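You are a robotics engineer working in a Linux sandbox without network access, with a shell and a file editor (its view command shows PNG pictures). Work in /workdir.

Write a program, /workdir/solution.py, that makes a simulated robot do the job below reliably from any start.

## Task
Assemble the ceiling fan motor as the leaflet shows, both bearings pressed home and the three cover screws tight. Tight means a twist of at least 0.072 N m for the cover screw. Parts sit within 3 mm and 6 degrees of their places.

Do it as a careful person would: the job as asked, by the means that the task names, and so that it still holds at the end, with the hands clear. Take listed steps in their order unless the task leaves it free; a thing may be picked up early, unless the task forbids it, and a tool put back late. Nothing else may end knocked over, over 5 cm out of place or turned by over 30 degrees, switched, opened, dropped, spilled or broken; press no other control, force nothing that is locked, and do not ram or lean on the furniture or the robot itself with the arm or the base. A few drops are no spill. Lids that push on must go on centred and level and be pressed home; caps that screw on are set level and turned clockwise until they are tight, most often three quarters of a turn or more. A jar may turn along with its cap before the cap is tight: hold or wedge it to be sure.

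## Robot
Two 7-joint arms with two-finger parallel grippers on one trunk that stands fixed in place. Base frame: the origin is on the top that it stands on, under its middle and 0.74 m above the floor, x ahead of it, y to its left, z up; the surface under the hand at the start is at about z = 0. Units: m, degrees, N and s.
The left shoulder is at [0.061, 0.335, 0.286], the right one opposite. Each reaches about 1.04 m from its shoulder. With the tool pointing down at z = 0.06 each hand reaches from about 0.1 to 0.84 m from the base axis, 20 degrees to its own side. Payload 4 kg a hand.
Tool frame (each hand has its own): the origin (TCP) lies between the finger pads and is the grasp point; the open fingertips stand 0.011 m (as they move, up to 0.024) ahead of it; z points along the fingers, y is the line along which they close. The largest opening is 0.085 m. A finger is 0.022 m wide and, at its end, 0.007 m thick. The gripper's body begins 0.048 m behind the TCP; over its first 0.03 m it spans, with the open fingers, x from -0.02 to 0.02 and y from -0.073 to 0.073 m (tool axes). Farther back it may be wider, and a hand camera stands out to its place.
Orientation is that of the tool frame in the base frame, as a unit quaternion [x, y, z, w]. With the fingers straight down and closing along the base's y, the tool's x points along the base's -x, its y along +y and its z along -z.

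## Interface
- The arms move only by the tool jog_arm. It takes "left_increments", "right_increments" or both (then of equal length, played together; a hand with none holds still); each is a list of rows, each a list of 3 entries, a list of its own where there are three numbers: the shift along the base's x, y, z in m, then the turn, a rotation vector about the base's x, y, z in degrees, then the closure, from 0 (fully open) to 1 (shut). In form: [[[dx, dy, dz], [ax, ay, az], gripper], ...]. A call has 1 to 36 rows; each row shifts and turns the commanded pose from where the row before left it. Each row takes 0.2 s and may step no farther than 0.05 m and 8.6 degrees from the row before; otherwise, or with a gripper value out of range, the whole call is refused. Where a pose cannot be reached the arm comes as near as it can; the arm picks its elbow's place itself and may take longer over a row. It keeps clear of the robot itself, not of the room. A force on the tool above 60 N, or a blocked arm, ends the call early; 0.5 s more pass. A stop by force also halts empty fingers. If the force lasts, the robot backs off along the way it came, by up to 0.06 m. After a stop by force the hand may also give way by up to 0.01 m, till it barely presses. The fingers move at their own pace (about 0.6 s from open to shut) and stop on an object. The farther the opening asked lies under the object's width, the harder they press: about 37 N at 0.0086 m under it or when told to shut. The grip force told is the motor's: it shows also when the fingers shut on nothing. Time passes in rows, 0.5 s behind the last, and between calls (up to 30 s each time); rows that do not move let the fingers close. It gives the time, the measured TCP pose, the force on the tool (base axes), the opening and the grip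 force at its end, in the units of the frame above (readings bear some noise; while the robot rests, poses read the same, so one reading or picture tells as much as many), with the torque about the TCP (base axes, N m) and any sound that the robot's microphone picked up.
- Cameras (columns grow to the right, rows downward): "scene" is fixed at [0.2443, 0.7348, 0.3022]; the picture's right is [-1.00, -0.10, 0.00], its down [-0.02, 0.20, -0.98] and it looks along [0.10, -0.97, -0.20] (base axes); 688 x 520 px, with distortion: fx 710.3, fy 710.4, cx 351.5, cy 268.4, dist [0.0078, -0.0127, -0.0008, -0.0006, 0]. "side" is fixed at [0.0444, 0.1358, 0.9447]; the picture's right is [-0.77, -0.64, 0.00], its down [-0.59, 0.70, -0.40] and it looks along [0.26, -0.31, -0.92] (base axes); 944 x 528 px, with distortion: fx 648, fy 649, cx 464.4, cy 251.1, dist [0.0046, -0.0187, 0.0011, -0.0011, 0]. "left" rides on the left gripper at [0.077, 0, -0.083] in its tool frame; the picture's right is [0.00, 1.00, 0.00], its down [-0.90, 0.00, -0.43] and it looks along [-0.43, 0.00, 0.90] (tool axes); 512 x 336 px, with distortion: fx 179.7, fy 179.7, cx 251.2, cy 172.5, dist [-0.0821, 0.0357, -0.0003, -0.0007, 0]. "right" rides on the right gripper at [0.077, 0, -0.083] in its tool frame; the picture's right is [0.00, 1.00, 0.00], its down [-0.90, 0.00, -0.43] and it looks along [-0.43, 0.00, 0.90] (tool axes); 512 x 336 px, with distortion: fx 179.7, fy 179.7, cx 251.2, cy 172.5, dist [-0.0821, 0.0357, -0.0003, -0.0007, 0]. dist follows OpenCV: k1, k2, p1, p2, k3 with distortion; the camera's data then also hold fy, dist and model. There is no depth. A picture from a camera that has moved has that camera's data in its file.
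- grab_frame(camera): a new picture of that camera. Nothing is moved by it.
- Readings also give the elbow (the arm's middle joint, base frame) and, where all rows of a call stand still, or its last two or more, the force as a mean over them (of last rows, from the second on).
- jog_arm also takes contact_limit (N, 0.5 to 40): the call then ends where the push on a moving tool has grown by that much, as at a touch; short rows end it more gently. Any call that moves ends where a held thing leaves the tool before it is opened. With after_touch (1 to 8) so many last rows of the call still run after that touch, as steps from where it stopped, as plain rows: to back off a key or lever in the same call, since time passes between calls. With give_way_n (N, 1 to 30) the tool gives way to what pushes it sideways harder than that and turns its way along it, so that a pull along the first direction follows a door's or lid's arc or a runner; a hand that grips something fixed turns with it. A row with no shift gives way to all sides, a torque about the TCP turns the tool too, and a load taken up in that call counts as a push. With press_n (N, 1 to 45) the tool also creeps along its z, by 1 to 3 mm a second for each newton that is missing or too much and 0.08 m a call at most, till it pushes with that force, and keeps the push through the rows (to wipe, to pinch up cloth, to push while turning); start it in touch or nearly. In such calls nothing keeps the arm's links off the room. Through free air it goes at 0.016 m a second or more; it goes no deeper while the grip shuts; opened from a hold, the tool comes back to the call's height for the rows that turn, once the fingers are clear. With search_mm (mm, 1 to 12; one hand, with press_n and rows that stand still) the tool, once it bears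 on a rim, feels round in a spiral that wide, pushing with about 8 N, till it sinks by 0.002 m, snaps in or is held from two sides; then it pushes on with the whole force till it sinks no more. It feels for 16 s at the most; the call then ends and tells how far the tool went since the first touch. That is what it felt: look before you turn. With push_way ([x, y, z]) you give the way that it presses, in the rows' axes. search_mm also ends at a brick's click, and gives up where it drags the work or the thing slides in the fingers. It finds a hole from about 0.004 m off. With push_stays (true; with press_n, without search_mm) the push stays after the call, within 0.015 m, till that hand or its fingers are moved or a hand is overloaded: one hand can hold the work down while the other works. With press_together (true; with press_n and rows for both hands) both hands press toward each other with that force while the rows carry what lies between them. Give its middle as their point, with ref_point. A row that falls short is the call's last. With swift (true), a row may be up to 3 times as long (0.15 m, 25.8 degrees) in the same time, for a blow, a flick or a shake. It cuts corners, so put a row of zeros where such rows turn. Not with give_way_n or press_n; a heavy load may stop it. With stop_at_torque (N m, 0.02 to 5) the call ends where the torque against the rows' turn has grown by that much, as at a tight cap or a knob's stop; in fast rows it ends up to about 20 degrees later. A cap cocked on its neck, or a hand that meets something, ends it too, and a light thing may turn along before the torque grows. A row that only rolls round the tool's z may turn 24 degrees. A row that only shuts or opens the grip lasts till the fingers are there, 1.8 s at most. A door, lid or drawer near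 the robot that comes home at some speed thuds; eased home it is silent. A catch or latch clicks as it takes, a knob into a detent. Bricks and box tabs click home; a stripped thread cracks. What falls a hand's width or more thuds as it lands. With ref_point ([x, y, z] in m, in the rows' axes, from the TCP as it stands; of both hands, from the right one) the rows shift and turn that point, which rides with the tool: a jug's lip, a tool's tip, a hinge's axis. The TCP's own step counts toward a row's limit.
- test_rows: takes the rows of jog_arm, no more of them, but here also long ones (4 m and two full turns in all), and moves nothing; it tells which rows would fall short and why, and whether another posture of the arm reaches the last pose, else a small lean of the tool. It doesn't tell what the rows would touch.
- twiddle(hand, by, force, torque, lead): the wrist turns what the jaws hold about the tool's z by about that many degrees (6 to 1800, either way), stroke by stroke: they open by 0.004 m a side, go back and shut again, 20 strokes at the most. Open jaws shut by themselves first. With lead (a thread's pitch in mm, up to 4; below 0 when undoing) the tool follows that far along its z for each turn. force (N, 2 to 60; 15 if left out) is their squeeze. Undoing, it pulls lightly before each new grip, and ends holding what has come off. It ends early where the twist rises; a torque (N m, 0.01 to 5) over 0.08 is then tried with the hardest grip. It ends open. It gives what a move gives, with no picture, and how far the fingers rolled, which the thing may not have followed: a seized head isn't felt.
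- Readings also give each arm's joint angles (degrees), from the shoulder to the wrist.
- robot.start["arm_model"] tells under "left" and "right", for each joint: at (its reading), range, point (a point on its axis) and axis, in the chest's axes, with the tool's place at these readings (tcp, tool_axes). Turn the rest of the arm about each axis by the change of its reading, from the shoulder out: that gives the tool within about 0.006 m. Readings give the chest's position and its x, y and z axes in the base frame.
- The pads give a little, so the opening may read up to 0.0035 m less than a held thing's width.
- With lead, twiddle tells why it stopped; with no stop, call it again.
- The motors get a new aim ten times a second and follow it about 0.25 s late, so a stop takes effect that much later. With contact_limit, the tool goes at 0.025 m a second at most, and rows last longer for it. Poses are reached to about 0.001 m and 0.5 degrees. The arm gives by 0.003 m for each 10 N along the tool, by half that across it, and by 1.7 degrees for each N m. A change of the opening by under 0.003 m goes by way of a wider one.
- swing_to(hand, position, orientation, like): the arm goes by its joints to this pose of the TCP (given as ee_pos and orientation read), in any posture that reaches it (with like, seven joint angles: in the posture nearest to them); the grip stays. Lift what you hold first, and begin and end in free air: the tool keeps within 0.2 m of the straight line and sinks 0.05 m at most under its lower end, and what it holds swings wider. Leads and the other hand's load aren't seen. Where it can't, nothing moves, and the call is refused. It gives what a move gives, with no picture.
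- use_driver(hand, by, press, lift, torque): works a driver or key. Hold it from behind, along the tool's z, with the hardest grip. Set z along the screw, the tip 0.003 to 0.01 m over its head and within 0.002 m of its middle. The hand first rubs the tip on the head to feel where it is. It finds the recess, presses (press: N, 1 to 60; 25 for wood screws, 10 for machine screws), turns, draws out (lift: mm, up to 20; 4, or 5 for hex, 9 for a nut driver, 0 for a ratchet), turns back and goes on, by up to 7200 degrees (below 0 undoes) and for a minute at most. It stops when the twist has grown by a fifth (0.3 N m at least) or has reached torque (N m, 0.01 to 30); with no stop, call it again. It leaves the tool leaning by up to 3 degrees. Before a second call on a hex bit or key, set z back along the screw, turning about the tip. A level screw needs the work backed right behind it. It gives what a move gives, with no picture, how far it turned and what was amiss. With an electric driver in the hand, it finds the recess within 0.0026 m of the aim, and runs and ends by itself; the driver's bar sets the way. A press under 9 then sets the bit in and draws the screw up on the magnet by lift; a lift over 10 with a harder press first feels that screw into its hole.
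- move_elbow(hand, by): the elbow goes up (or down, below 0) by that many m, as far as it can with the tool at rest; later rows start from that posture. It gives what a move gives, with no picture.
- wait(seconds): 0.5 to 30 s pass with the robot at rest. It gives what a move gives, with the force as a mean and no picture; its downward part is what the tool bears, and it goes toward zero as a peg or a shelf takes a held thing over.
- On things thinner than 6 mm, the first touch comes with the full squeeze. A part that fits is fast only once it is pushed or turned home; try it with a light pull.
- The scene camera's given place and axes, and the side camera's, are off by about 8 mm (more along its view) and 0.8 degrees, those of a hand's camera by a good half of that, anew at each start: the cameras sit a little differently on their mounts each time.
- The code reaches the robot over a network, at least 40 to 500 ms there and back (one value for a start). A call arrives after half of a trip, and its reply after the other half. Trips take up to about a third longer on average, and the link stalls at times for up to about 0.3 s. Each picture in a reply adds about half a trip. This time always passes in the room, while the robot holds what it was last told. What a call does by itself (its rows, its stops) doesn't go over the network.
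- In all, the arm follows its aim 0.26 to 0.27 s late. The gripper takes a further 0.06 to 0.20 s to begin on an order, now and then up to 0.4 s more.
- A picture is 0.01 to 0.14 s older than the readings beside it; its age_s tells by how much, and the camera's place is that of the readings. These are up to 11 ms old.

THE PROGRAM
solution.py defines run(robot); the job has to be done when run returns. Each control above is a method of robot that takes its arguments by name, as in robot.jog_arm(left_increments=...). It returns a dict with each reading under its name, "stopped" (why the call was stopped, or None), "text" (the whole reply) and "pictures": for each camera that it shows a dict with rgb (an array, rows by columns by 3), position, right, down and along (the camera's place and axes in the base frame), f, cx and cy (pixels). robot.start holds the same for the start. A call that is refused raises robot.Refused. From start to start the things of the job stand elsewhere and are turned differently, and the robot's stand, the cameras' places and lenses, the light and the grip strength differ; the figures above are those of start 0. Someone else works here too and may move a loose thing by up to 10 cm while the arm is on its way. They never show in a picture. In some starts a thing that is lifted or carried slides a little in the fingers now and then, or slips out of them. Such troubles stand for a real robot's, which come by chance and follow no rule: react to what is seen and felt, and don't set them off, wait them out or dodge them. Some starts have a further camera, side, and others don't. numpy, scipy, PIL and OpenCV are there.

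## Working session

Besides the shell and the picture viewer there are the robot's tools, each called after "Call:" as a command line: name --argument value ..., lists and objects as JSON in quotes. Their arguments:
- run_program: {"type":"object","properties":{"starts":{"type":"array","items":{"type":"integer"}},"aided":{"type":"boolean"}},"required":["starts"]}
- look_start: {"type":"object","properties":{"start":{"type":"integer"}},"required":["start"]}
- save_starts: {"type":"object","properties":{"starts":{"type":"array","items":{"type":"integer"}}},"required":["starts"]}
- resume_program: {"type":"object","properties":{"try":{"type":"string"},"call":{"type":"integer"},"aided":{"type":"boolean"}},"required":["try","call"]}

Start 0 reads:
t: 0.0
left_ee_pos: [0.536, 0.0897, 0.3035]
left_orientation: [0.0, 1.0, 0.0, 0.0]
left_contact_force: [1.5, 0.7, -0.7]
left_ft_torque: [-0.02, 0.03, -0.01]
left_grip_width: 0.0851
left_grip_force: 0.1
left_joint angles: [11.5, 34.6, -29.9, 63.4, 16.5, 85.8, 141.9]
left_elbow: [0.2943, 0.2896, 0.6334]
right_ee_pos: [0.4658, -0.2807, 0.2968]
right_orientation: [0.001, 1.0, 0.0, 0.001]
right_contact_force: [-0.4, 0.5, 0.2]
right_ft_torque: [-0.03, 0.0, -0.03]
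right_grip_width: 0.0853
right_grip_force: 0.2
right_joint angles: [-40.7, 37.3, -83.2, 89.8, 37.1, 86.0, 136.2]
right_elbow: [0.2397, -0.5012, 0.6224]
chest position: [0.0001, 0.0001, 0.2861]
chest axes: [[1.0, -0.0002, 0.0], [0.0002, 1.0, 0.0], [0.0, 0.0, 1.0]]
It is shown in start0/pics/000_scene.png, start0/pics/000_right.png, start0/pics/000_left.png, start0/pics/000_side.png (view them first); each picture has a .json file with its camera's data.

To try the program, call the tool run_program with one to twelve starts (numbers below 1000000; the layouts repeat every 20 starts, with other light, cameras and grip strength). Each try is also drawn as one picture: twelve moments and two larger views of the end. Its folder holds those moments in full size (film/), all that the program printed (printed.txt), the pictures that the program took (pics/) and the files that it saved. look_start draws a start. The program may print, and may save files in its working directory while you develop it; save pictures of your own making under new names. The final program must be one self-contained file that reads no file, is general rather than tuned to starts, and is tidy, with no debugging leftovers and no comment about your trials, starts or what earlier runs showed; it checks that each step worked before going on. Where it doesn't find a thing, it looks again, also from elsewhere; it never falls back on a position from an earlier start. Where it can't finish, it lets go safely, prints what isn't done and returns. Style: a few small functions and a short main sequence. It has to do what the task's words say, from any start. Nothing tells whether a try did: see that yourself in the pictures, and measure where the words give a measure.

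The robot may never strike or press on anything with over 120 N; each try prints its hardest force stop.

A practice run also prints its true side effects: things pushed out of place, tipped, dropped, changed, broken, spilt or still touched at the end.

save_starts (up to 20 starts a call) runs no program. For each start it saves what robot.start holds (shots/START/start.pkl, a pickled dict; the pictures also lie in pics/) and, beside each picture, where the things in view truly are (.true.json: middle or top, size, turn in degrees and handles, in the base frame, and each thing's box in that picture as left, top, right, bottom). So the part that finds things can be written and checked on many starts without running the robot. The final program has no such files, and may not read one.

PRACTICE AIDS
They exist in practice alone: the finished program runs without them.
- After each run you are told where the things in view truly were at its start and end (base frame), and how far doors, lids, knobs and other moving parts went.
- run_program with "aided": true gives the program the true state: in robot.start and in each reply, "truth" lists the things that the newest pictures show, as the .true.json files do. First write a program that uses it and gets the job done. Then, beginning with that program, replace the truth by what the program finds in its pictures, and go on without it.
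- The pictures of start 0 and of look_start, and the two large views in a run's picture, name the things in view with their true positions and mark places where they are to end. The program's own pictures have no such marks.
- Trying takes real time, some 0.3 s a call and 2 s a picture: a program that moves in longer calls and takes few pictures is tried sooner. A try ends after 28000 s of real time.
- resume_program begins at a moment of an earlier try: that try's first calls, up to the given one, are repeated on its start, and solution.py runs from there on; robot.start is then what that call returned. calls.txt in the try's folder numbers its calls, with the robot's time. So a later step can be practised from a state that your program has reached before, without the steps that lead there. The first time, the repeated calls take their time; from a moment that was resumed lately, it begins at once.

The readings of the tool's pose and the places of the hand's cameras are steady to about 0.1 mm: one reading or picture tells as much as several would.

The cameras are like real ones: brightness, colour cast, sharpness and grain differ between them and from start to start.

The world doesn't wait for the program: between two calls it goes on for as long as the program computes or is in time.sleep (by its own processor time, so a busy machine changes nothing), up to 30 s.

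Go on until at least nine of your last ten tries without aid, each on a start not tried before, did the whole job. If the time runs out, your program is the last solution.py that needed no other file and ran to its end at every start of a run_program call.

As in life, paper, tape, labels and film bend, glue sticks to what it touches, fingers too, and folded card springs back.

```bash
cd /workdir; ls -laR . | head -60; nproc; free -g; python3 -c "import numpy, scipy, cv2, PIL; print(numpy.__version__, scipy.__version__, cv2.__version__, PIL.__version__)"; python3 --version
```

```text
.:
total 16
drwxr-xr-x  4 agent agent 4096 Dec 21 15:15 .
drwxr-xr-x 22 root  root  4096 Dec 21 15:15 ..
drwxr-xr-x  2 agent agent 4096 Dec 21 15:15 pics
drwxr-xr-x  3 agent agent 4096 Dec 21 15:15 start0

./pics:
total 8
drwxr-xr-x 2 agent agent 4096 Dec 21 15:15 .
drwxr-xr-x 4 agent agent 4096 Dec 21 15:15 ..

./start0:
total 12
drwxr-xr-x 3 agent agent 4096 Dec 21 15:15 .
drwxr-xr-x 4 agent agent 4096 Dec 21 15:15 ..
drwxr-xr-x 2 agent agent 4096 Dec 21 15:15 pics

./start0/pics:
total 1636
drwxr-xr-x 2 agent agent   4096 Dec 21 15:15 .
drwxr-xr-x 3 agent agent   4096 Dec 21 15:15 ..
-rw-r--r-- 1 agent agent    277 Jan  1  1970 000_left.json
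-rw-r--r-- 1 agent agent 278168 Jan  1  1970 000_left.png
-rw-r--r-- 1 agent agent    273 Jan  1  1970 000_right.json
-rw-r--r-- 1 agent agent 240982 Jan  1  1970 000_right.png
-rw-r--r-- 1 agent agent    279 Jan  1  1970 000_scene.json
-rw-r--r-- 1 agent agent 467425 Jan  1  1970 000_scene.png
-rw-r--r-- 1 agent agent    278 Jan  1  1970 000_side.json
-rw-r--r-- 1 agent agent 658611 Jan  1  1970 000_side.png
2
               total        used        free      shared  buff/cache   available
Mem:               3           0           3           0           0           3
Swap:              0           0           0
2.3.5 1.16.1 4.12.0 12.3.0
Python 3.13.15
```

View /workdir/start0/pics/000_scene.png

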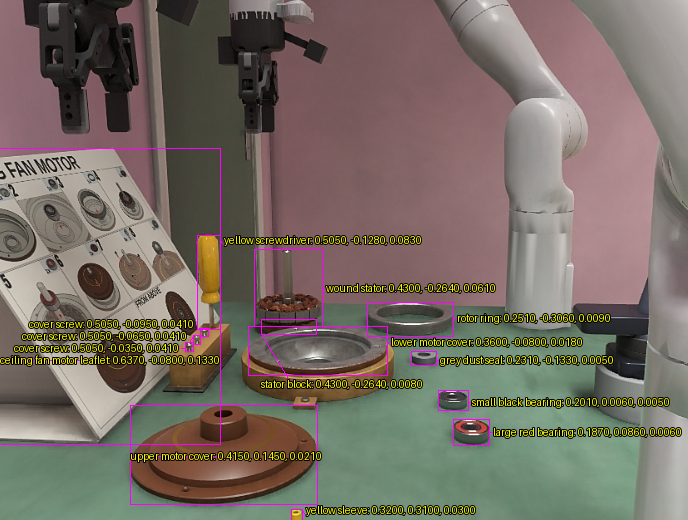

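View /workdir/start0/pics/000_side.png

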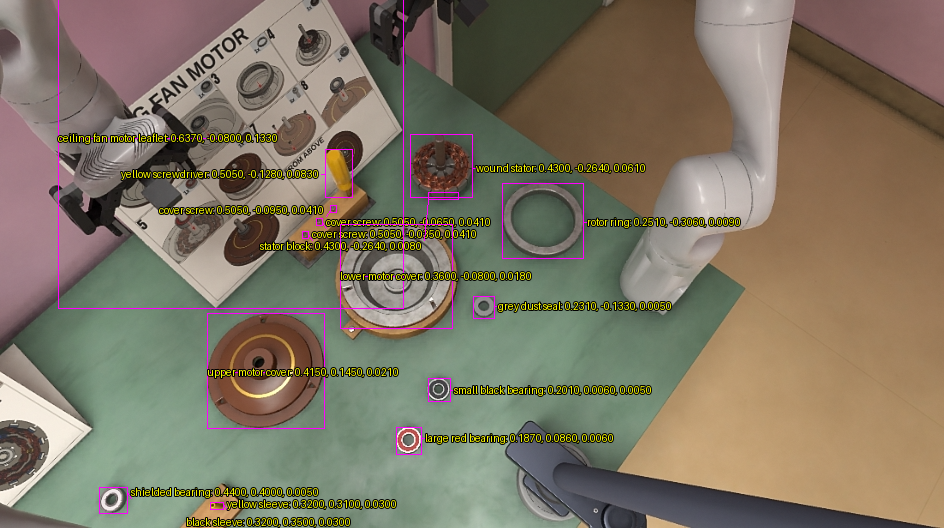

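View /workdir/start0/pics/000_left.png

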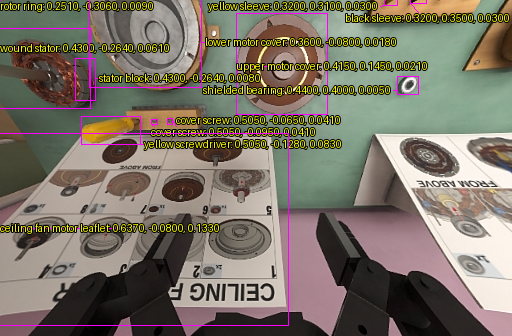

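View /workdir/start0/pics/000_right.png

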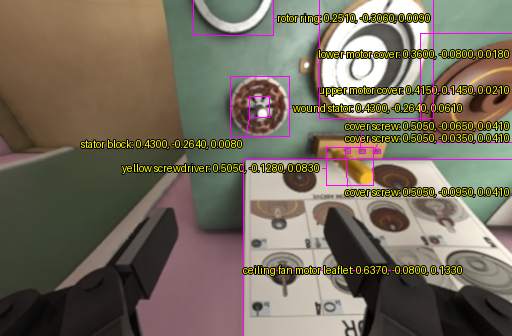

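Call:
save_starts --starts '[0,1,2,3,4,5,6,7,8,9,10,11,12,13,14,15,16,17,18,19]'

```text
shots/0: start.pkl, pics/000_scene.true.json, pics/000_right.true.json, pics/000_left.true.json, pics/000_side.true.json
shots/1: start.pkl, pics/000_scene.true.json, pics/000_right.true.json, pics/000_left.true.json, pics/000_side.true.json
shots/2: start.pkl, pics/000_scene.true.json, pics/000_right.true.json, pics/000_left.true.json, pics/000_side.true.json
shots/3: start.pkl, pics/000_scene.true.json, pics/000_right.true.json, pics/000_left.true.json, pics/000_side.true.json
shots/4: start.pkl, pics/000_scene.true.json, pics/000_right.true.json, pics/000_left.true.json, pics/000_side.true.json
shots/5: start.pkl, pics/000_scene.true.json, pics/000_right.true.json, pics/000_left.true.json, pics/000_side.true.json
shots/6: start.pkl, pics/000_scene.true.json, pics/000_right.true.json, pics/000_left.true.json, pics/000_side.true.json
shots/7: start.pkl, pics/000_scene.true.json, pics/000_right.true.json, pics/000_left.true.json, pics/000_side.true.json
shots/8: start.pkl, pics/000_scene.true.json, pics/000_right.true.json, pics/000_left.true.json, pics/000_side.true.json
shots/9: start.pkl, pics/000_scene.true.json, pics/000_right.true.json, pics/000_left.true.json, pics/000_side.true.json
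shots/10: start.pkl, pics/000_scene.true.json, pics/000_right.true.json, pics/000_left.true.json, pics/000_side.true.json
shots/11: start.pkl, pics/000_scene.true.json, pics/000_right.true.json, pics/000_left.true.json, pics/000_side.true.json
shots/12: start.pkl, pics/000_scene.true.json, pics/000_right.true.json, pics/000_left.true.json, pics/000_side.true.json
shots/13: start.pkl, pics/000_scene.true.json, pics/000_right.true.json, pics/000_left.true.json, pics/000_side.true.json
shots/14: start.pkl, pics/000_scene.true.json, pics/000_right.true.json, pics/000_left.true.json, pics/000_side.true.json
shots/15: start.pkl, pics/000_scene.true.json, pics/000_right.true.json, pics/000_left.true.json, pics/000_side.true.json
shots/16: start.pkl, pics/000_scene.true.json, pics/000_right.true.json, pics/000_left.true.json, pics/000_side.true.json
shots/17: start.pkl, pics/000_scene.true.json, pics/000_right.true.json, pics/000_left.true.json, pics/000_side.true.json
shots/18: start.pkl, pics/000_scene.true.json, pics/000_right.true.json, pics/000_left.true.json, pics/000_side.true.json
shots/19: start.pkl, pics/000_scene.true.json, pics/000_right.true.json, pics/000_left.true.json, pics/000_side.true.json
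```

```bash
cd /workdir; cat start0/pics/*.json; ls -R shots | head -50
```

```text
{"position": [0.4587, 0.0905, 0.3859], "right": [-0.0014, 1.0, -0.0012], "down": [0.9031, 0.0017, 0.4294], "along": [0.4294, -0.0004, -0.9031], "f": 179.7, "cx": 251.2, "cy": 172.5, "fy": 179.7, "dist": [-0.0821, 0.0357, -0.0003, -0.0007, 0], "model": "radial", "age_s": 0.034}{"position": [0.3886, -0.2801, 0.3799], "right": [0.0004, 1.0, 0.0002], "down": [0.9029, -0.0005, 0.4298], "along": [0.4298, 0.0, -0.9029], "f": 179.7, "cx": 251.2, "cy": 172.5, "fy": 179.7, "dist": [-0.0821, 0.0357, -0.0003, -0.0007, 0], "model": "radial", "age_s": 0.037}{"position": [0.2443, 0.7348, 0.3022], "right": [-0.9951, -0.0985, 0.0], "down": [-0.0199, 0.2009, -0.9794], "along": [0.0964, -0.9747, -0.2019], "f": 710.3, "cx": 351.5, "cy": 268.4, "fy": 710.4, "dist": [0.0078, -0.0127, -0.0008, -0.0006, 0], "model": "radial", "age_s": 0.042}{"position": [0.0444, 0.1358, 0.9447], "right": [-0.7666, -0.6421, 0.0], "down": [-0.5878, 0.7017, -0.4027], "along": [0.2586, -0.3087, -0.9153], "f": 648.0, "cx": 464.4, "cy": 251.1, "fy": 649.0, "dist": [0.0046, -0.0187, 0.0011, -0.0011, 0], "model": "radial", "age_s": 0.049}shots:
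0
1
10
11
12
13
14
15
16
17
18
19
2
3
4
5
6
7
8
9

shots/0:
pics
start.pkl

shots/0/pics:
000_left.json
000_left.png
000_left.true.json
000_right.json
000_right.png
000_right.true.json
000_scene.json
000_scene.png
000_scene.true.json
000_side.json
000_side.png
000_side.true.json

shots/1:
pics
start.pkl

shots/1/pics:
000_left.json
000_left.png
000_left.true.json
000_right.json
000_right.png
```

```bash
cd /workdir; python3 -c "
import pickle, json
s=pickle.load(open('shots/0/start.pkl','rb'))
for k,v in s.items():
    if k=='pictures':
        for c,p in v.items(): print(c,{a:(b.shape if hasattr(b,'shape') else b) for a,b in p.items()})
    else: print(k,':',v)
"; cat shots/0/pics/000_side.true.json
```

```text
stopped : None
text : t: 0.0
left_ee_pos: [0.536, 0.0897, 0.3035]
left_orientation: [0.0, 1.0, 0.0, 0.0]
left_contact_force: [1.5, 0.7, -0.7]
left_ft_torque: [-0.02, 0.03, -0.01]
left_grip_width: 0.0851
left_grip_force: 0.1
left_joint angles: [11.5, 34.6, -29.9, 63.4, 16.5, 85.8, 141.9]
left_elbow: [0.2943, 0.2896, 0.6334]
right_ee_pos: [0.4658, -0.2807, 0.2968]
right_orientation: [0.001, 1.0, 0.0, 0.001]
right_contact_force: [-0.4, 0.5, 0.2]
right_ft_torque: [-0.03, 0.0, -0.03]
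right_grip_width: 0.0853
right_grip_force: 0.2
right_joint angles: [-40.7, 37.3, -83.2, 89.8, 37.1, 86.0, 136.2]
right_elbow: [0.2397, -0.5012, 0.6224]
chest position: [0.0001, 0.0001, 0.2861]
chest axes: [[1.0, -0.0002, 0.0], [0.0002, 1.0, 0.0], [0.0, 0.0, 1.0]]
t : 0.0
left_ee_pos : [0.536, 0.0897, 0.3035]
left_orientation : [0.0, 1.0, 0.0, 0.0]
left_contact_force : [1.5, 0.7, -0.7]
left_ft_torque : [-0.02, 0.03, -0.01]
left_grip_width : 0.0851
left_grip_force : 0.1
left_joint angles : [11.5, 34.6, -29.9, 63.4, 16.5, 85.8, 141.9]
left_elbow : [0.2943, 0.2896, 0.6334]
right_ee_pos : [0.4658, -0.2807, 0.2968]
right_orientation : [0.001, 1.0, 0.0, 0.001]
right_contact_force : [-0.4, 0.5, 0.2]
right_ft_torque : [-0.03, 0.0, -0.03]
right_grip_width : 0.0853
right_grip_force : 0.2
right_joint angles : [-40.7, 37.3, -83.2, 89.8, 37.1, 86.0, 136.2]
right_elbow : [0.2397, -0.5012, 0.6224]
chest position : [0.0001, 0.0001, 0.2861]
chest axes : [[1.0, -0.0002, 0.0], [0.0002, 1.0, 0.0], [0.0, 0.0, 1.0]]
scene {'position': (3,), 'right': (3,), 'down': (3,), 'along': (3,), 'f': 710.3, 'cx': 351.5, 'cy': 268.4, 'fy': 710.4, 'dist': (5,), 'model': 'radial', 'age_s': 0.042, 'rgb': (520, 688, 3)}
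right {'position': (3,), 'right': (3,), 'down': (3,), 'along': (3,), 'f': 179.7, 'cx': 251.2, 'cy': 172.5, 'fy': 179.7, 'dist': (5,), 'model': 'radial', 'age_s': 0.037, 'rgb': (336, 512, 3)}
left {'position': (3,), 'right': (3,), 'down': (3,), 'along': (3,), 'f': 179.7, 'cx': 251.2, 'cy': 172.5, 'fy': 179.7, 'dist': (5,), 'model': 'radial', 'age_s': 0.034, 'rgb': (336, 512, 3)}
side {'position': (3,), 'right': (3,), 'down': (3,), 'along': (3,), 'f': 648.0, 'cx': 464.4, 'cy': 251.1, 'fy': 649.0, 'dist': (5,), 'model': 'radial', 'age_s': 0.049, 'rgb': (528, 944, 3)}
arm_model : {'left': {'at': [11.51, 34.63, -29.94, 63.43, 16.5, 85.79, 141.86], 'range': [[-175.0, 175.0], [-126.0, 126.0], [-175.0, 175.0], [2.0, 145.0], [-175.0, 175.0], [-117.0, 117.0], [-175.0, 175.0]], 'point': [[0.06, 0.33, -0.1283], [0.0611, 0.3353, 0.0], [0.1795, 0.3177, 0.1731], [0.293, 0.2889, 0.3481], [0.4529, 0.1558, 0.3348], [0.5359, 0.0904, 0.3271], [0.5359, 0.0902, 0.1596]], 'axis': [[0.0, 0.0, -1.0], [0.1996, 0.9799, 0.0], [0.5568, -0.1134, 0.8228], [0.5753, 0.7672, -0.2836], [0.7849, -0.6154, -0.0725], [0.617, 0.787, -0.0003], [0.0006, -0.0009, -1.0]], 'slides': [False, False, False, False, False, False, False], 'tcp': [0.536, 0.09, 0.0176], 'tool_axes': [[-1.0, -0.0008, -0.0006], [-0.0008, 1.0, -0.0009], [0.0006, -0.0009, -1.0]]}, 'right': {'at': [-40.73, 37.32, -83.2, 89.8, 37.14, 85.99, 136.21], 'range': [[-175.0, 175.0], [-126.0, 126.0], [-175.0, 175.0], [2.0, 145.0], [-175.0, 175.0], [-117.0, 117.0], [-175.0, 175.0]], 'point': [[0.06, -0.33, -0.1283], [0.0565, -0.3341, 0.0], [0.149, -0.4221, 0.1673], [0.2423, -0.5015, 0.3385], [0.3893, -0.3539, 0.3279], [0.4655, -0.2807, 0.3206], [0.4655, -0.2806, 0.1532]], 'axis': [[0.0, 0.0, 1.0], [0.6525, 0.7578, 0.0], [-0.4594, 0.3956, -0.7952], [-0.5211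, 0.605, 0.602], [-0.7209, -0.6896, 0.069], [-0.6913, 0.7226, -0.0004], [-0.0009, -0.0003, 1.0]], 'slides': [False, False, False, False, False, False, False], 'tcp': [0.4657, -0.2805, 0.0111], 'tool_axes': [[-1.0, 0.0009, -0.0009], [0.0009, 1.0, 0.0003], [0.0009, 0.0003, -1.0]]}}
{"time_s": 0.0, "things": [{"name": "rotor ring", "centre": [0.251, -0.306, 0.009], "size": [0.128, 0.128, 0.018], "yaw": 102.0, "tilt": 0, "foot_top_z": [0.0, 0.018], "box": [502, 183, 583, 258]}, {"name": "wound stator", "centre": [0.43, -0.264, 0.061], "size": [0.1, 0.1, 0.115], "yaw": -81.0, "tilt": 0, "foot_top_z": [0.004, 0.119], "box": [410, 134, 472, 197]}, {"name": "upper motor cover", "centre": [0.415, 0.145, 0.021], "size": [0.165, 0.168, 0.042], "yaw": -70.0, "tilt": 0, "foot_top_z": [0.0, 0.042], "box": [207, 313, 324, 428]}, {"name": "grey dust seal", "centre": [0.231, -0.133, 0.005], "size": [0.032, 0.032, 0.01], "yaw": 180.0, "tilt": 0, "foot_top_z": [0.0, 0.01], "box": [473, 296, 494, 318]}, {"name": "small black bearing", "centre": [0.201, 0.006, 0.005], "size": [0.032, 0.032, 0.01], "yaw": 68.0, "tilt": 0, "foot_top_z": [0.0, 0.01], "box": [428, 378, 450, 401]}, {"name": "large red bearing", "centre": [0.187, 0.086, 0.006], "size": [0.035, 0.035, 0.011], "yaw": 75.0, "tilt": 0, "foot_top_z": [0.0, 0.011], "box": [396, 427, 421, 454]}, {"name": "cover screw", "centre": [0.505, -0.035, 0.041], "size": [0.009, 0.009, 0.016], "yaw": -90.0, "tilt": 0, "foot_top_z": [0.033, 0.049], "box": [302, 231, 308, 238]}, {"name": "cover screw", "centre": [0.505, -0.065, 0.041], "size": [0.009, 0.009, 0.016], "yaw": -90.0, "tilt": 0, "foot_top_z": [0.033, 0.049], "box": [316, 218, 322, 225]}, {"name": "cover screw", "centre": [0.505, -0.095, 0.041], "size": [0.009, 0.009, 0.016], "yaw": -90.0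, "tilt": 0, "foot_top_z": [0.033, 0.049], "box": [330, 205, 336, 212]}, {"name": "yellow screwdriver", "centre": [0.505, -0.128, 0.083], "size": [0.026, 0.026, 0.157], "yaw": -90.0, "tilt": 2, "foot_top_z": [0.004, 0.161], "box": [325, 149, 352, 197]}, {"name": "stator block", "centre": [0.43, -0.264, 0.008], "size": [0.08, 0.08, 0.016], "yaw": -81.0, "tilt": 0, "foot_top_z": [0.0, 0.016], "box": [428, 192, 458, 199]}, {"name": "ceiling fan motor leaflet", "centre": [0.637, -0.08, 0.133], "size": [0.42, 0.193, 0.265], "yaw": -90.0, "tilt": 0, "foot_top_z": [0.0, 0.265], "box": [58, -30, 403, 308]}, {"name": "lower motor cover", "centre": [0.36, -0.08, 0.018], "size": [0.165, 0.168, 0.036], "yaw": -90.0, "tilt": 0, "foot_top_z": [0.0, 0.036], "box": [340, 224, 452, 328]}, {"name": "yellow sleeve", "centre": [0.32, 0.31, 0.03], "size": [0.007, 0.007, 0.032], "yaw": -90.0, "tilt": 0, "foot_top_z": [0.014, 0.046], "box": [210, 502, 223, 509]}, {"name": "black sleeve", "centre": [0.32, 0.35, 0.03], "size": [0.007, 0.007, 0.032], "yaw": -90.0, "tilt": 0, "foot_top_z": [0.014, 0.046], "box": [186, 529, 200, 533]}, {"name": "shielded bearing", "centre": [0.44, 0.4, 0.005], "size": [0.032, 0.032, 0.01], "yaw": -90.0, "tilt": 0, "foot_top_z": [0.0, 0.01], "box": [99, 487, 127, 513]}]}
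```

```bash
cd /workdir; cat > tab.py <<'E'
import json,glob,pickle
for s in range(20):
    th={}
    cams=[]
    for f in sorted(glob.glob(f'shots/{s}/pics/*.true.json')):
        cams.append(f.split('_')[-1].split('.')[0])
        for t in json.load(open(f))['things']:
            th[(t['name'],tuple(t['centre']))]=t
    st=pickle.load(open(f'shots/{s}/start.pkl','rb'))
    print('=== start',s,cams, 'L',st['left_ee_pos'],'R',st['right_ee_pos'], 'chest', st['chest position'], 'scene',st['pictures']['scene']['position'], st['pictures']['scene']['rgb'].shape, 'hand',st['pictures']['left']['f'],st['pictures']['left']['rgb'].shape, st['pictures']['right']['f'],st['pictures']['right']['rgb'].shape)
    for k in sorted(th):
        t=th[k]; print('   %-28s'%t['name'],t['centre'],t['size'],t['yaw'],t['tilt'],t['foot_top_z'])
E
python3 tab.py | head -150
```

```text
=== start 0 ['left', 'right', 'scene', 'side'] L [0.536, 0.0897, 0.3035] R [0.4658, -0.2807, 0.2968] chest [0.0001, 0.0001, 0.2861] scene [0.2443 0.7348 0.3022] (520, 688, 3) hand 179.7 (336, 512, 3) 179.7 (336, 512, 3)
   black sleeve                 [0.32, 0.35, 0.03] [0.007, 0.007, 0.032] -90.0 0 [0.014, 0.046]
   ceiling fan motor leaflet    [0.637, -0.08, 0.133] [0.42, 0.193, 0.265] -90.0 0 [0.0, 0.265]
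   cover screw                  [0.505, -0.095, 0.041] [0.009, 0.009, 0.016] -90.0 0 [0.033, 0.049]
   cover screw                  [0.505, -0.065, 0.041] [0.009, 0.009, 0.016] -90.0 0 [0.033, 0.049]
   cover screw                  [0.505, -0.035, 0.041] [0.009, 0.009, 0.016] -90.0 0 [0.033, 0.049]
   grey dust seal               [0.231, -0.133, 0.005] [0.032, 0.032, 0.01] 180.0 0 [0.0, 0.01]
   large red bearing            [0.187, 0.086, 0.006] [0.035, 0.035, 0.011] 75.0 0 [0.0, 0.011]
   lower motor cover            [0.36, -0.08, 0.018] [0.165, 0.168, 0.036] -90.0 0 [0.0, 0.036]
   rotor ring                   [0.251, -0.306, 0.009] [0.128, 0.128, 0.018] 102.0 0 [0.0, 0.018]
   shielded bearing             [0.44, 0.4, 0.005] [0.032, 0.032, 0.01] -90.0 0 [0.0, 0.01]
   small black bearing          [0.201, 0.006, 0.005] [0.032, 0.032, 0.01] 68.0 0 [0.0, 0.01]
   stator block                 [0.43, -0.264, 0.008] [0.08, 0.08, 0.016] -81.0 0 [0.0, 0.016]
   upper motor cover            [0.415, 0.145, 0.021] [0.165, 0.168, 0.042] -70.0 0 [0.0, 0.042]
   wound stator                 [0.43, -0.264, 0.061] [0.1, 0.1, 0.115] -81.0 0 [0.004, 0.119]
   yellow screwdriver           [0.505, -0.128, 0.083] [0.026, 0.026, 0.157] -90.0 2 [0.004, 0.161]
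   yellow sleeve                [0.32, 0.31, 0.03] [0.007, 0.007, 0.032] -90.0 0 [0.014, 0.046]
=== start 1 ['left', 'right', 'scene', 'side'] L [0.4354, 0.1479, 0.312] R [0.4078, -0.2124, 0.3514] chest [-0.0001, -0.0, 0.2857] scene [0.0597 0.7484 0.3509] (520, 688, 3) hand 179.7 (336, 512, 3) 179.7 (336, 512, 3)
   black sleeve                 [0.32, 0.35, 0.03] [0.007, 0.007, 0.032] -90.0 0 [0.014, 0.046]
   ceiling fan motor leaflet    [0.637, -0.08, 0.133] [0.42, 0.193, 0.265] -90.0 0 [0.0, 0.265]
   cover screw                  [0.505, -0.095, 0.041] [0.009, 0.009, 0.016] -90.0 0 [0.033, 0.049]
   cover screw                  [0.505, -0.065, 0.041] [0.009, 0.009, 0.016] -90.0 0 [0.033, 0.049]
   cover screw                  [0.505, -0.035, 0.041] [0.009, 0.009, 0.016] -90.0 0 [0.033, 0.049]
   grey dust seal               [0.465, -0.225, 0.005] [0.032, 0.032, 0.01] -128.0 0 [0.0, 0.01]
   large red bearing            [0.204, -0.091, 0.006] [0.035, 0.035, 0.011] -160.0 0 [0.0, 0.011]
   lower motor cover            [0.36, -0.08, 0.018] [0.165, 0.168, 0.036] -90.0 0 [0.0, 0.036]
   red sleeve                   [0.32, 0.39, 0.03] [0.007, 0.007, 0.032] -90.0 0 [0.014, 0.046]
   rotor ring                   [0.204, -0.28, 0.009] [0.128, 0.128, 0.018] 20.0 0 [0.0, 0.018]
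   small black bearing          [0.24, 0.102, 0.005] [0.032, 0.032, 0.01] -173.0 0 [0.0, 0.01]
   stator block                 [0.448, -0.332, 0.008] [0.08, 0.08, 0.016] -109.0 0 [0.0, 0.016]
   upper motor cover            [0.419, 0.141, 0.021] [0.165, 0.168, 0.042] -74.0 0 [0.0, 0.042]
   wound stator                 [0.448, -0.332, 0.061] [0.1, 0.1, 0.115] -109.0 0 [0.004, 0.119]
   yellow screwdriver           [0.505, -0.128, 0.083] [0.026, 0.026, 0.157] -90.0 2 [0.004, 0.161]
   yellow sleeve                [0.32, 0.31, 0.03] [0.007, 0.007, 0.032] -90.0 0 [0.014, 0.046]
=== start 2 ['left', 'right', 'scene', 'side'] L [0.452, -0.085, 0.2807] R [0.4197, -0.4659, 0.3478] chest [-0.0001, -0.0, 0.2857] scene [-0.1798 -0.8679  0.7507] (520, 688, 3) hand 179.7 (336, 512, 3) 179.7 (336, 512, 3)
   black sleeve                 [0.32, 0.05, 0.03] [0.007, 0.007, 0.032] -90.0 0 [0.014, 0.046]
   cover screw                  [0.505, -0.395, 0.041] [0.009, 0.009, 0.016] -90.0 0 [0.033, 0.049]
   cover screw                  [0.505, -0.365, 0.041] [0.009, 0.009, 0.016] -90.0 0 [0.033, 0.049]
   cover screw                  [0.505, -0.335, 0.041] [0.009, 0.009, 0.016] -90.0 0 [0.033, 0.049]
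   grey dust seal               [0.151, -0.381, 0.005] [0.032, 0.032, 0.01] 120.0 0 [0.0, 0.01]
   large red bearing            [0.208, -0.23, 0.006] [0.035, 0.035, 0.011] -36.0 0 [0.0, 0.011]
   lower motor cover            [0.36, -0.38, 0.018] [0.165, 0.168, 0.036] -90.0 0 [0.0, 0.036]
   red sleeve                   [0.32, 0.09, 0.03] [0.007, 0.007, 0.032] -90.0 0 [0.014, 0.046]
   rotor ring                   [0.187, -0.592, 0.009] [0.128, 0.128, 0.018] 164.0 0 [0.0, 0.018]
   shielded bearing             [0.44, 0.1, 0.005] [0.032, 0.032, 0.01] -90.0 0 [0.0, 0.01]
   sleeve rack                  [0.32, 0.07, 0.014] [0.16, 0.044, 0.028] -90.0 0 [0.0, 0.028]
   small black bearing          [0.288, -0.184, 0.005] [0.032, 0.032, 0.01] 179.0 0 [0.0, 0.01]
   upper motor cover            [0.423, -0.142, 0.021] [0.165, 0.168, 0.042] -79.0 0 [0.0, 0.042]
   wound stator                 [0.459, -0.609, 0.056] [0.1, 0.1, 0.115] -86.0 19 [-0.018, 0.13]
   yellow screwdriver           [0.505, -0.428, 0.083] [0.026, 0.026, 0.157] -90.0 2 [0.004, 0.161]
   yellow sleeve                [0.32, 0.01, 0.03] [0.007, 0.007, 0.032] -90.0 0 [0.014, 0.046]
=== start 3 ['left', 'right', 'scene', 'side'] L [0.4599, -0.0086, 0.3602] R [0.4163, -0.4692, 0.3231] chest [-0.0001, -0.0001, 0.2858] scene [ 0.8398 -0.959   0.7487] (520, 688, 3) hand 179.7 (336, 512, 3) 179.7 (336, 512, 3)
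   black sleeve                 [0.191, -0.021, 0.03] [0.007, 0.007, 0.032] -45.0 0 [0.014, 0.046]
   ceiling fan motor leaflet    [0.708, -0.094, 0.133] [0.42, 0.193, 0.265] -45.0 0 [0.0, 0.265]
   cover screw                  [0.594, -0.162, 0.041] [0.009, 0.009, 0.016] -45.0 0 [0.033, 0.049]
   cover screw                  [0.615, -0.184, 0.041] [0.009, 0.009, 0.016] -45.0 0 [0.033, 0.049]
   cover screw                  [0.636, -0.205, 0.041] [0.009, 0.009, 0.016] -45.0 0 [0.033, 0.049]
   grey dust seal               [0.591, -0.449, 0.005] [0.032, 0.032, 0.01] -77.0 0 [0.0, 0.01]
   large red bearing            [0.439, -0.487, 0.006] [0.035, 0.035, 0.011] -173.0 0 [0.0, 0.011]
   lower motor cover            [0.523, -0.297, 0.018] [0.165, 0.168, 0.036] -45.0 0 [0.0, 0.036]
   red sleeve                   [0.163, 0.007, 0.03] [0.007, 0.007, 0.032] -45.0 0 [0.014, 0.046]
   rotor ring                   [0.57, -0.62, 0.009] [0.128, 0.128, 0.018] 57.0 0 [0.0, 0.018]
   shielded bearing             [0.24, 0.099, 0.005] [0.032, 0.032, 0.01] -45.0 0 [0.0, 0.01]
   small black bearing          [0.345, -0.43, 0.005] [0.032, 0.032, 0.01] 101.0 0 [0.0, 0.01]
   upper motor cover            [0.375, -0.161, 0.021] [0.165, 0.168, 0.042] 57.0 0 [0.0, 0.042]
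   wound stator                 [0.703, -0.347, 0.056] [0.1, 0.1, 0.115] -118.0 19 [-0.02, 0.132]
   yellow screwdriver           [0.66, -0.228, 0.083] [0.026, 0.026, 0.157] -45.0 2 [0.004, 0.161]
   yellow sleeve                [0.219, -0.049, 0.03] [0.007, 0.007, 0.032] -45.0 0 [0.014, 0.046]
=== start 4 ['left', 'right', 'scene', 'side'] L [0.4511, 0.0888, 0.2651] R [0.4477, -0.3081, 0.3128] chest [0.0, 0.0001, 0.2856] scene [-0.0576  0.3859  0.8986] (520, 688, 3) hand 179.7 (336, 512, 3) 179.7 (336, 512, 3)
   black sleeve                 [0.32, 0.35, 0.03] [0.007, 0.007, 0.032] -90.0 0 [0.014, 0.046]
   ceiling fan motor leaflet    [0.633, -0.068, 0.133] [0.42, 0.193, 0.265] -90.0 0 [0.0, 0.265]
   cover screw                  [0.505, -0.095, 0.041] [0.009, 0.009, 0.016] -90.0 0 [0.033, 0.049]
   cover screw                  [0.505, -0.065, 0.041] [0.009, 0.009, 0.016] -90.0 0 [0.033, 0.049]
   cover screw                  [0.505, -0.035, 0.041] [0.009, 0.009, 0.016] -90.0 0 [0.033, 0.049]
   grey dust seal               [0.102, -0.246, 0.005] [0.032, 0.032, 0.01] 139.0 0 [0.0, 0.01]
   large red bearing            [0.229, -0.145, 0.006] [0.035, 0.035, 0.011] -35.0 0 [0.0, 0.011]
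   lower motor cover            [0.36, -0.08, 0.018] [0.165, 0.168, 0.036] -90.0 0 [0.0, 0.036]
   rotor ring                   [0.263, -0.294, 0.009] [0.128, 0.128, 0.018] -158.0 0 [0.0, 0.018]
   sleeve rack                  [0.32, 0.37, 0.014] [0.16, 0.044, 0.028] -90.0 0 [0.0, 0.028]
   small black bearing          [0.159, 0.043, 0.005] [0.032, 0.032, 0.01] -87.0 0 [0.0, 0.01]
   stator block                 [0.45, -0.29, 0.008] [0.08, 0.08, 0.016] -90.0 0 [0.0, 0.017]
   upper motor cover            [0.369, 0.144, 0.021] [0.165, 0.168, 0.042] -82.0 0 [0.0, 0.042]
   wound stator                 [0.472, -0.374, 0.056] [0.1, 0.1, 0.115] -107.0 19 [-0.021, 0.133]
   yellow screwdriver           [0.505, -0.128, 0.083] [0.026, 0.026, 0.157] -90.0 2 [0.004, 0.161]
   yellow sleeve                [0.32, 0.31, 0.03] [0.007, 0.007, 0.032] -90.0 0 [0.014, 0.046]
=== start 5 ['left', 'right', 'scene', 'side'] L [0.439, 0.1355, 0.3369] R [0.4319, -0.3301, 0.3173] chest [-0.0001, -0.0, 0.2858] scene [0.4973 0.678  0.5352] (520, 688, 3) hand 179.7 (336, 512, 3) 179.7 (336, 512, 3)
   black sleeve                 [0.32, 0.35, 0.03] [0.007, 0.007, 0.032] -90.0 0 [0.014, 0.046]
   ceiling fan motor leaflet    [0.637, -0.08, 0.133] [0.42, 0.193, 0.265] -90.0 0 [0.0, 0.265]
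   cover screw                  [0.505, -0.095, 0.041] [0.009, 0.009, 0.016] -90.0 0 [0.033, 0.049]
   cover screw                  [0.505, -0.065, 0.041] [0.009, 0.009, 0.016] -90.0 0 [0.033, 0.049]
   cover screw                  [0.505, -0.035, 0.041] [0.009, 0.009, 0.016] -90.0 0 [0.033, 0.049]
   grey dust seal               [0.435, -0.21, 0.005] [0.032, 0.032, 0.01] -154.0 0 [0.0, 0.01]
   large red bearing            [0.212, -0.011, 0.006] [0.035, 0.035, 0.011] 86.0 0 [0.0, 0.011]
   lower motor cover            [0.36, -0.08, 0.018] [0.165, 0.168, 0.036] -90.0 0 [0.0, 0.036]
   red sleeve                   [0.32, 0.39, 0.03] [0.007, 0.007, 0.032] -90.0 0 [0.014, 0.046]
   rotor ring                   [0.218, -0.261, 0.009] [0.128, 0.128, 0.018] -85.0 0 [0.0, 0.018]
   small black bearing          [0.125, -0.057, 0.005] [0.032, 0.032, 0.01] 20.0 0 [0.0, 0.01]
   stator block                 [0.454, -0.292, 0.008] [0.08, 0.08, 0.016] -94.0 0 [0.0, 0.017]
   upper motor cover            [0.287, 0.138, 0.021] [0.165, 0.168, 0.042] 106.0 0 [0.0, 0.042]
   wound stator                 [0.445, -0.372, 0.056] [0.1, 0.1, 0.115] 68.0 19 [-0.018, 0.13]
   yellow screwdriver           [0.505, -0.128, 0.083] [0.026, 0.026, 0.157] -90.0 2 [0.004, 0.161]
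   yellow sleeve                [0.32, 0.31, 0.03] [0.007, 0.007, 0.032] -90.0 0 [0.014, 0.046]
=== start 6 ['left', 'right', 'scene', 'side'] L [0.4599, -0.0041, 0.3599] R [0.4332, -0.6153, 0.2856] chest [0.0, -0.0, 0.2859] scene [ 0.6815 -0.8686  0.9049] (520, 688, 3) hand 179.7 (336, 512, 3) 179.7 (336, 512, 3)
   black sleeve                 [0.191, -0.021, 0.03] [0.007, 0.007, 0.032] -45.0 0 [0.014, 0.046]
   ceiling fan motor leaflet    [0.715, -0.098, 0.133] [0.42, 0.193, 0.265] -44.0 0 [0.0, 0.265]
   cover screw                  [0.594, -0.162, 0.041] [0.009, 0.009, 0.016] -45.0 0 [0.033, 0.049]
   cover screw                  [0.615, -0.184, 0.041] [0.009, 0.009, 0.016] -45.0 0 [0.033, 0.049]
   cover screw                  [0.636, -0.205, 0.041] [0.009, 0.009, 0.016] -45.0 0 [0.033, 0.049]
   grey dust seal               [0.375, -0.49, 0.005] [0.032, 0.032, 0.01] -91.0 0 [0.0, 0.01]
   large red bearing            [0.276, -0.241, 0.006] [0.035, 0.035, 0.011] -8.0 0 [0.0, 0.011]
   lower motor cover            [0.523, -0.297, 0.018] [0.165, 0.168, 0.036] -45.0 0 [0.0, 0.036]
   red sleeve                   [0.163, 0.007, 0.03] [0.007, 0.007, 0.032] -45.0 0 [0.014, 0.046]
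   rotor ring                   [0.518, -0.592, 0.009] [0.128, 0.128, 0.018] -89.0 0 [0.0, 0.018]
   shielded bearing             [0.24, 0.099, 0.005] [0.032, 0.032, 0.01] -45.0 0 [0.0, 0.01]
   small black bearing          [0.212, -0.141, 0.005] [0.032, 0.032, 0.01] 47.0 0 [0.0, 0.01]
   upper motor cover            [0.409, -0.138, 0.021] [0.165, 0.168, 0.042] -137.0 0 [0.0, 0.042]
   wound stator                 [0.765, -0.431, 0.056] [0.1, 0.1, 0.115] 93.0 19 [-0.021, 0.133]
   yellow screwdriver           [0.66, -0.228, 0.083] [0.026, 0.026, 0.157] -45.0 2 [0.004, 0.161]
   yellow sleeve                [0.219, -0.049, 0.03] [0.007, 0.007, 0.032] -45.0 0 [0.014, 0.046]
=== start 7 ['left', 'right', 'scene', 'side'] L [0.4596, -0.0188, 0.3601] R [0.4445, -0.5723, 0.2613] chest [0.0, -0.0002, 0.2858] scene [-0.0058  0.2119  0.8202] (520, 688, 3) hand 179.7 (336, 512, 3) 179.7 (336, 512, 3)
   black sleeve                 [0.32, 0.05, 0.03] [0.007, 0.007, 0.032] -90.0 0 [0.014, 0.046]
   ceiling fan motor leaflet    [0.637, -0.38, 0.133] [0.42, 0.193, 0.265] -90.0 0 [0.0, 0.265]
   cover screw                  [0.505, -0.395, 0.041] [0.009, 0.009, 0.016] -90.0 0 [0.033, 0.049]
   cover screw                  [0.505, -0.365, 0.041] [0.009, 0.009, 0.016] -90.0 0 [0.033, 0.049]
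   cover screw                  [0.505, -0.335, 0.041] [0.009, 0.009, 0.016] -90.0 0 [0.033, 0.049]
   grey dust seal               [0.178, -0.37, 0.005] [0.032, 0.032, 0.01] -19.0 0 [0.0, 0.01]
   large red bearing            [0.181, -0.124, 0.006] [0.035, 0.035, 0.011] 11.0 0 [0.0, 0.011]
   lower motor cover            [0.36, -0.38, 0.018] [0.165, 0.168, 0.036] -90.0 0 [0.0, 0.036]
   red sleeve                   [0.32, 0.09, 0.03] [0.007, 0.007, 0.032] -90.0 0 [0.014, 0.046]
   rotor ring                   [0.172, -0.599, 0.009] [0.128, 0.128, 0.018] -20.0 0 [0.0, 0.018]
   small black bearing          [0.191, -0.255, 0.005] [0.032, 0.032, 0.01] 157.0 0 [0.0, 0.01]
   stator block                 [0.437, -0.606, 0.008] [0.08, 0.08, 0.016] -104.0 0 [0.0, 0.016]
   upper motor cover            [0.363, -0.123, 0.021] [0.165, 0.168, 0.042] -84.0 0 [0.0, 0.042]
   wound stator                 [0.437, -0.606, 0.061] [0.1, 0.1, 0.115] -104.0 0 [0.004, 0.119]
   yellow screwdriver           [0.505, -0.428, 0.083] [0.026, 0.026, 0.157] -90.0 2 [0.004, 0.161]
   yellow sleeve                [0.32, 0.01, 0.03] [0.007, 0.007, 0.032] -90.0 0 [0.014, 0.046]
=== start 8 ['left', 'right', 'scene', 'side'] L [0.4537, -0.0752, 0.36] R [0.4452, -0.6343, 0.2685] chest [0.0, -0.0002, 0.2856] scene [-0.1515 -0.9817  0.675 ] (520, 688, 3) hand 179.7 (336, 512, 3) 179.7 (336, 512, 3)
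   black sleeve                 [0.32, 0.05, 0.03] [0.007, 0.007, 0.032] -90.0 0 [0.014, 0.046]
   ceiling fan motor leaflet    [0.637, -0.38, 0.133] [0.42, 0.193, 0.265] -90.0 0 [0.0, 0.265]
   cover screw                  [0.505, -0.395, 0.041] [0.009, 0.009, 0.016] -90.0 0 [0.033, 0.049]
   cover screw                  [0.505, -0.365, 0.041] [0.009, 0.009, 0.016] -90.0 0 [0.033, 0.049]
   cover screw                  [0.505, -0.335, 0.041] [0.009, 0.009, 0.016] -90.0 0 [0.033, 0.049]
   grey dust seal               [0.133, -0.398, 0.005] [0.032, 0.032, 0.01] 57.0 0 [0.0, 0.01]
   large red bearing            [0.174, -0.312, 0.006] [0.035, 0.035, 0.011] 140.0 0 [0.0, 0.011]
   lower motor cover            [0.36, -0.38, 0.018] [0.165, 0.168, 0.036] -90.0 0 [0.0, 0.036]
   red sleeve                   [0.32, 0.09, 0.03] [0.007, 0.007, 0.032] -90.0 0 [0.014, 0.046]
   rotor ring                   [0.163, -0.57, 0.009] [0.128, 0.128, 0.018] 28.0 0 [0.0, 0.018]
   small black bearing          [0.251, -0.238, 0.005] [0.032, 0.032, 0.01] -26.0 0 [0.0, 0.01]
   stator block                 [0.471, -0.532, 0.008] [0.08, 0.08, 0.016] -107.0 0 [0.0, 0.017]
   upper motor cover            [0.411, -0.178, 0.021] [0.165, 0.168, 0.042] 81.0 0 [0.0, 0.042]Traceback (most recent call last):
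  File "/workdir/tab.py", line 10, in <module>
    print('=== start',s,cams, 'L',st['left_ee_pos'],'R',st['right_ee_pos'], 'chest', st['chest position'], 'scene',st['pictures']['scene']['position'], st['pictures']['scene']['rgb'].shape, 'hand',st['pictures']['left']['f'],st['pictures']['left']['rgb'].shape, st['pictures']['right']['f'],st['pictures']['right']['rgb'].shape)
    ~~~~~^^^^^^^^^^^^^^^^^^^^^^^^^^^^^^^^^^^^^^^^^^^^^^^^^^^^^^^^^^^^^^^^^^^^^^^^^^^^^^^^^^^^^^^^^^^^^^^^^^^^^^^^^^^^^^^^^^^^^^^^^^^^^^^^^^^^^^^^^^^^^^^^^^^^^^^^^^^^^^^^^^^^^^^^^^^^^^^^^^^^^^^^^^^^^^^^^^^^^^^^^^^^^^^^^^^^^^^^^^^^^^^^^^^^^^^^^^^^^^^^^^^^^^^^^^^^^^^^^^^^^^^^^^^^^^^^^^^^^^^^^^^^^^^^^^^^^^^^^^^^^^^^^^^^^^^^^^^^^^^
BrokenPipeError: [Errno 32] Broken pipe
```

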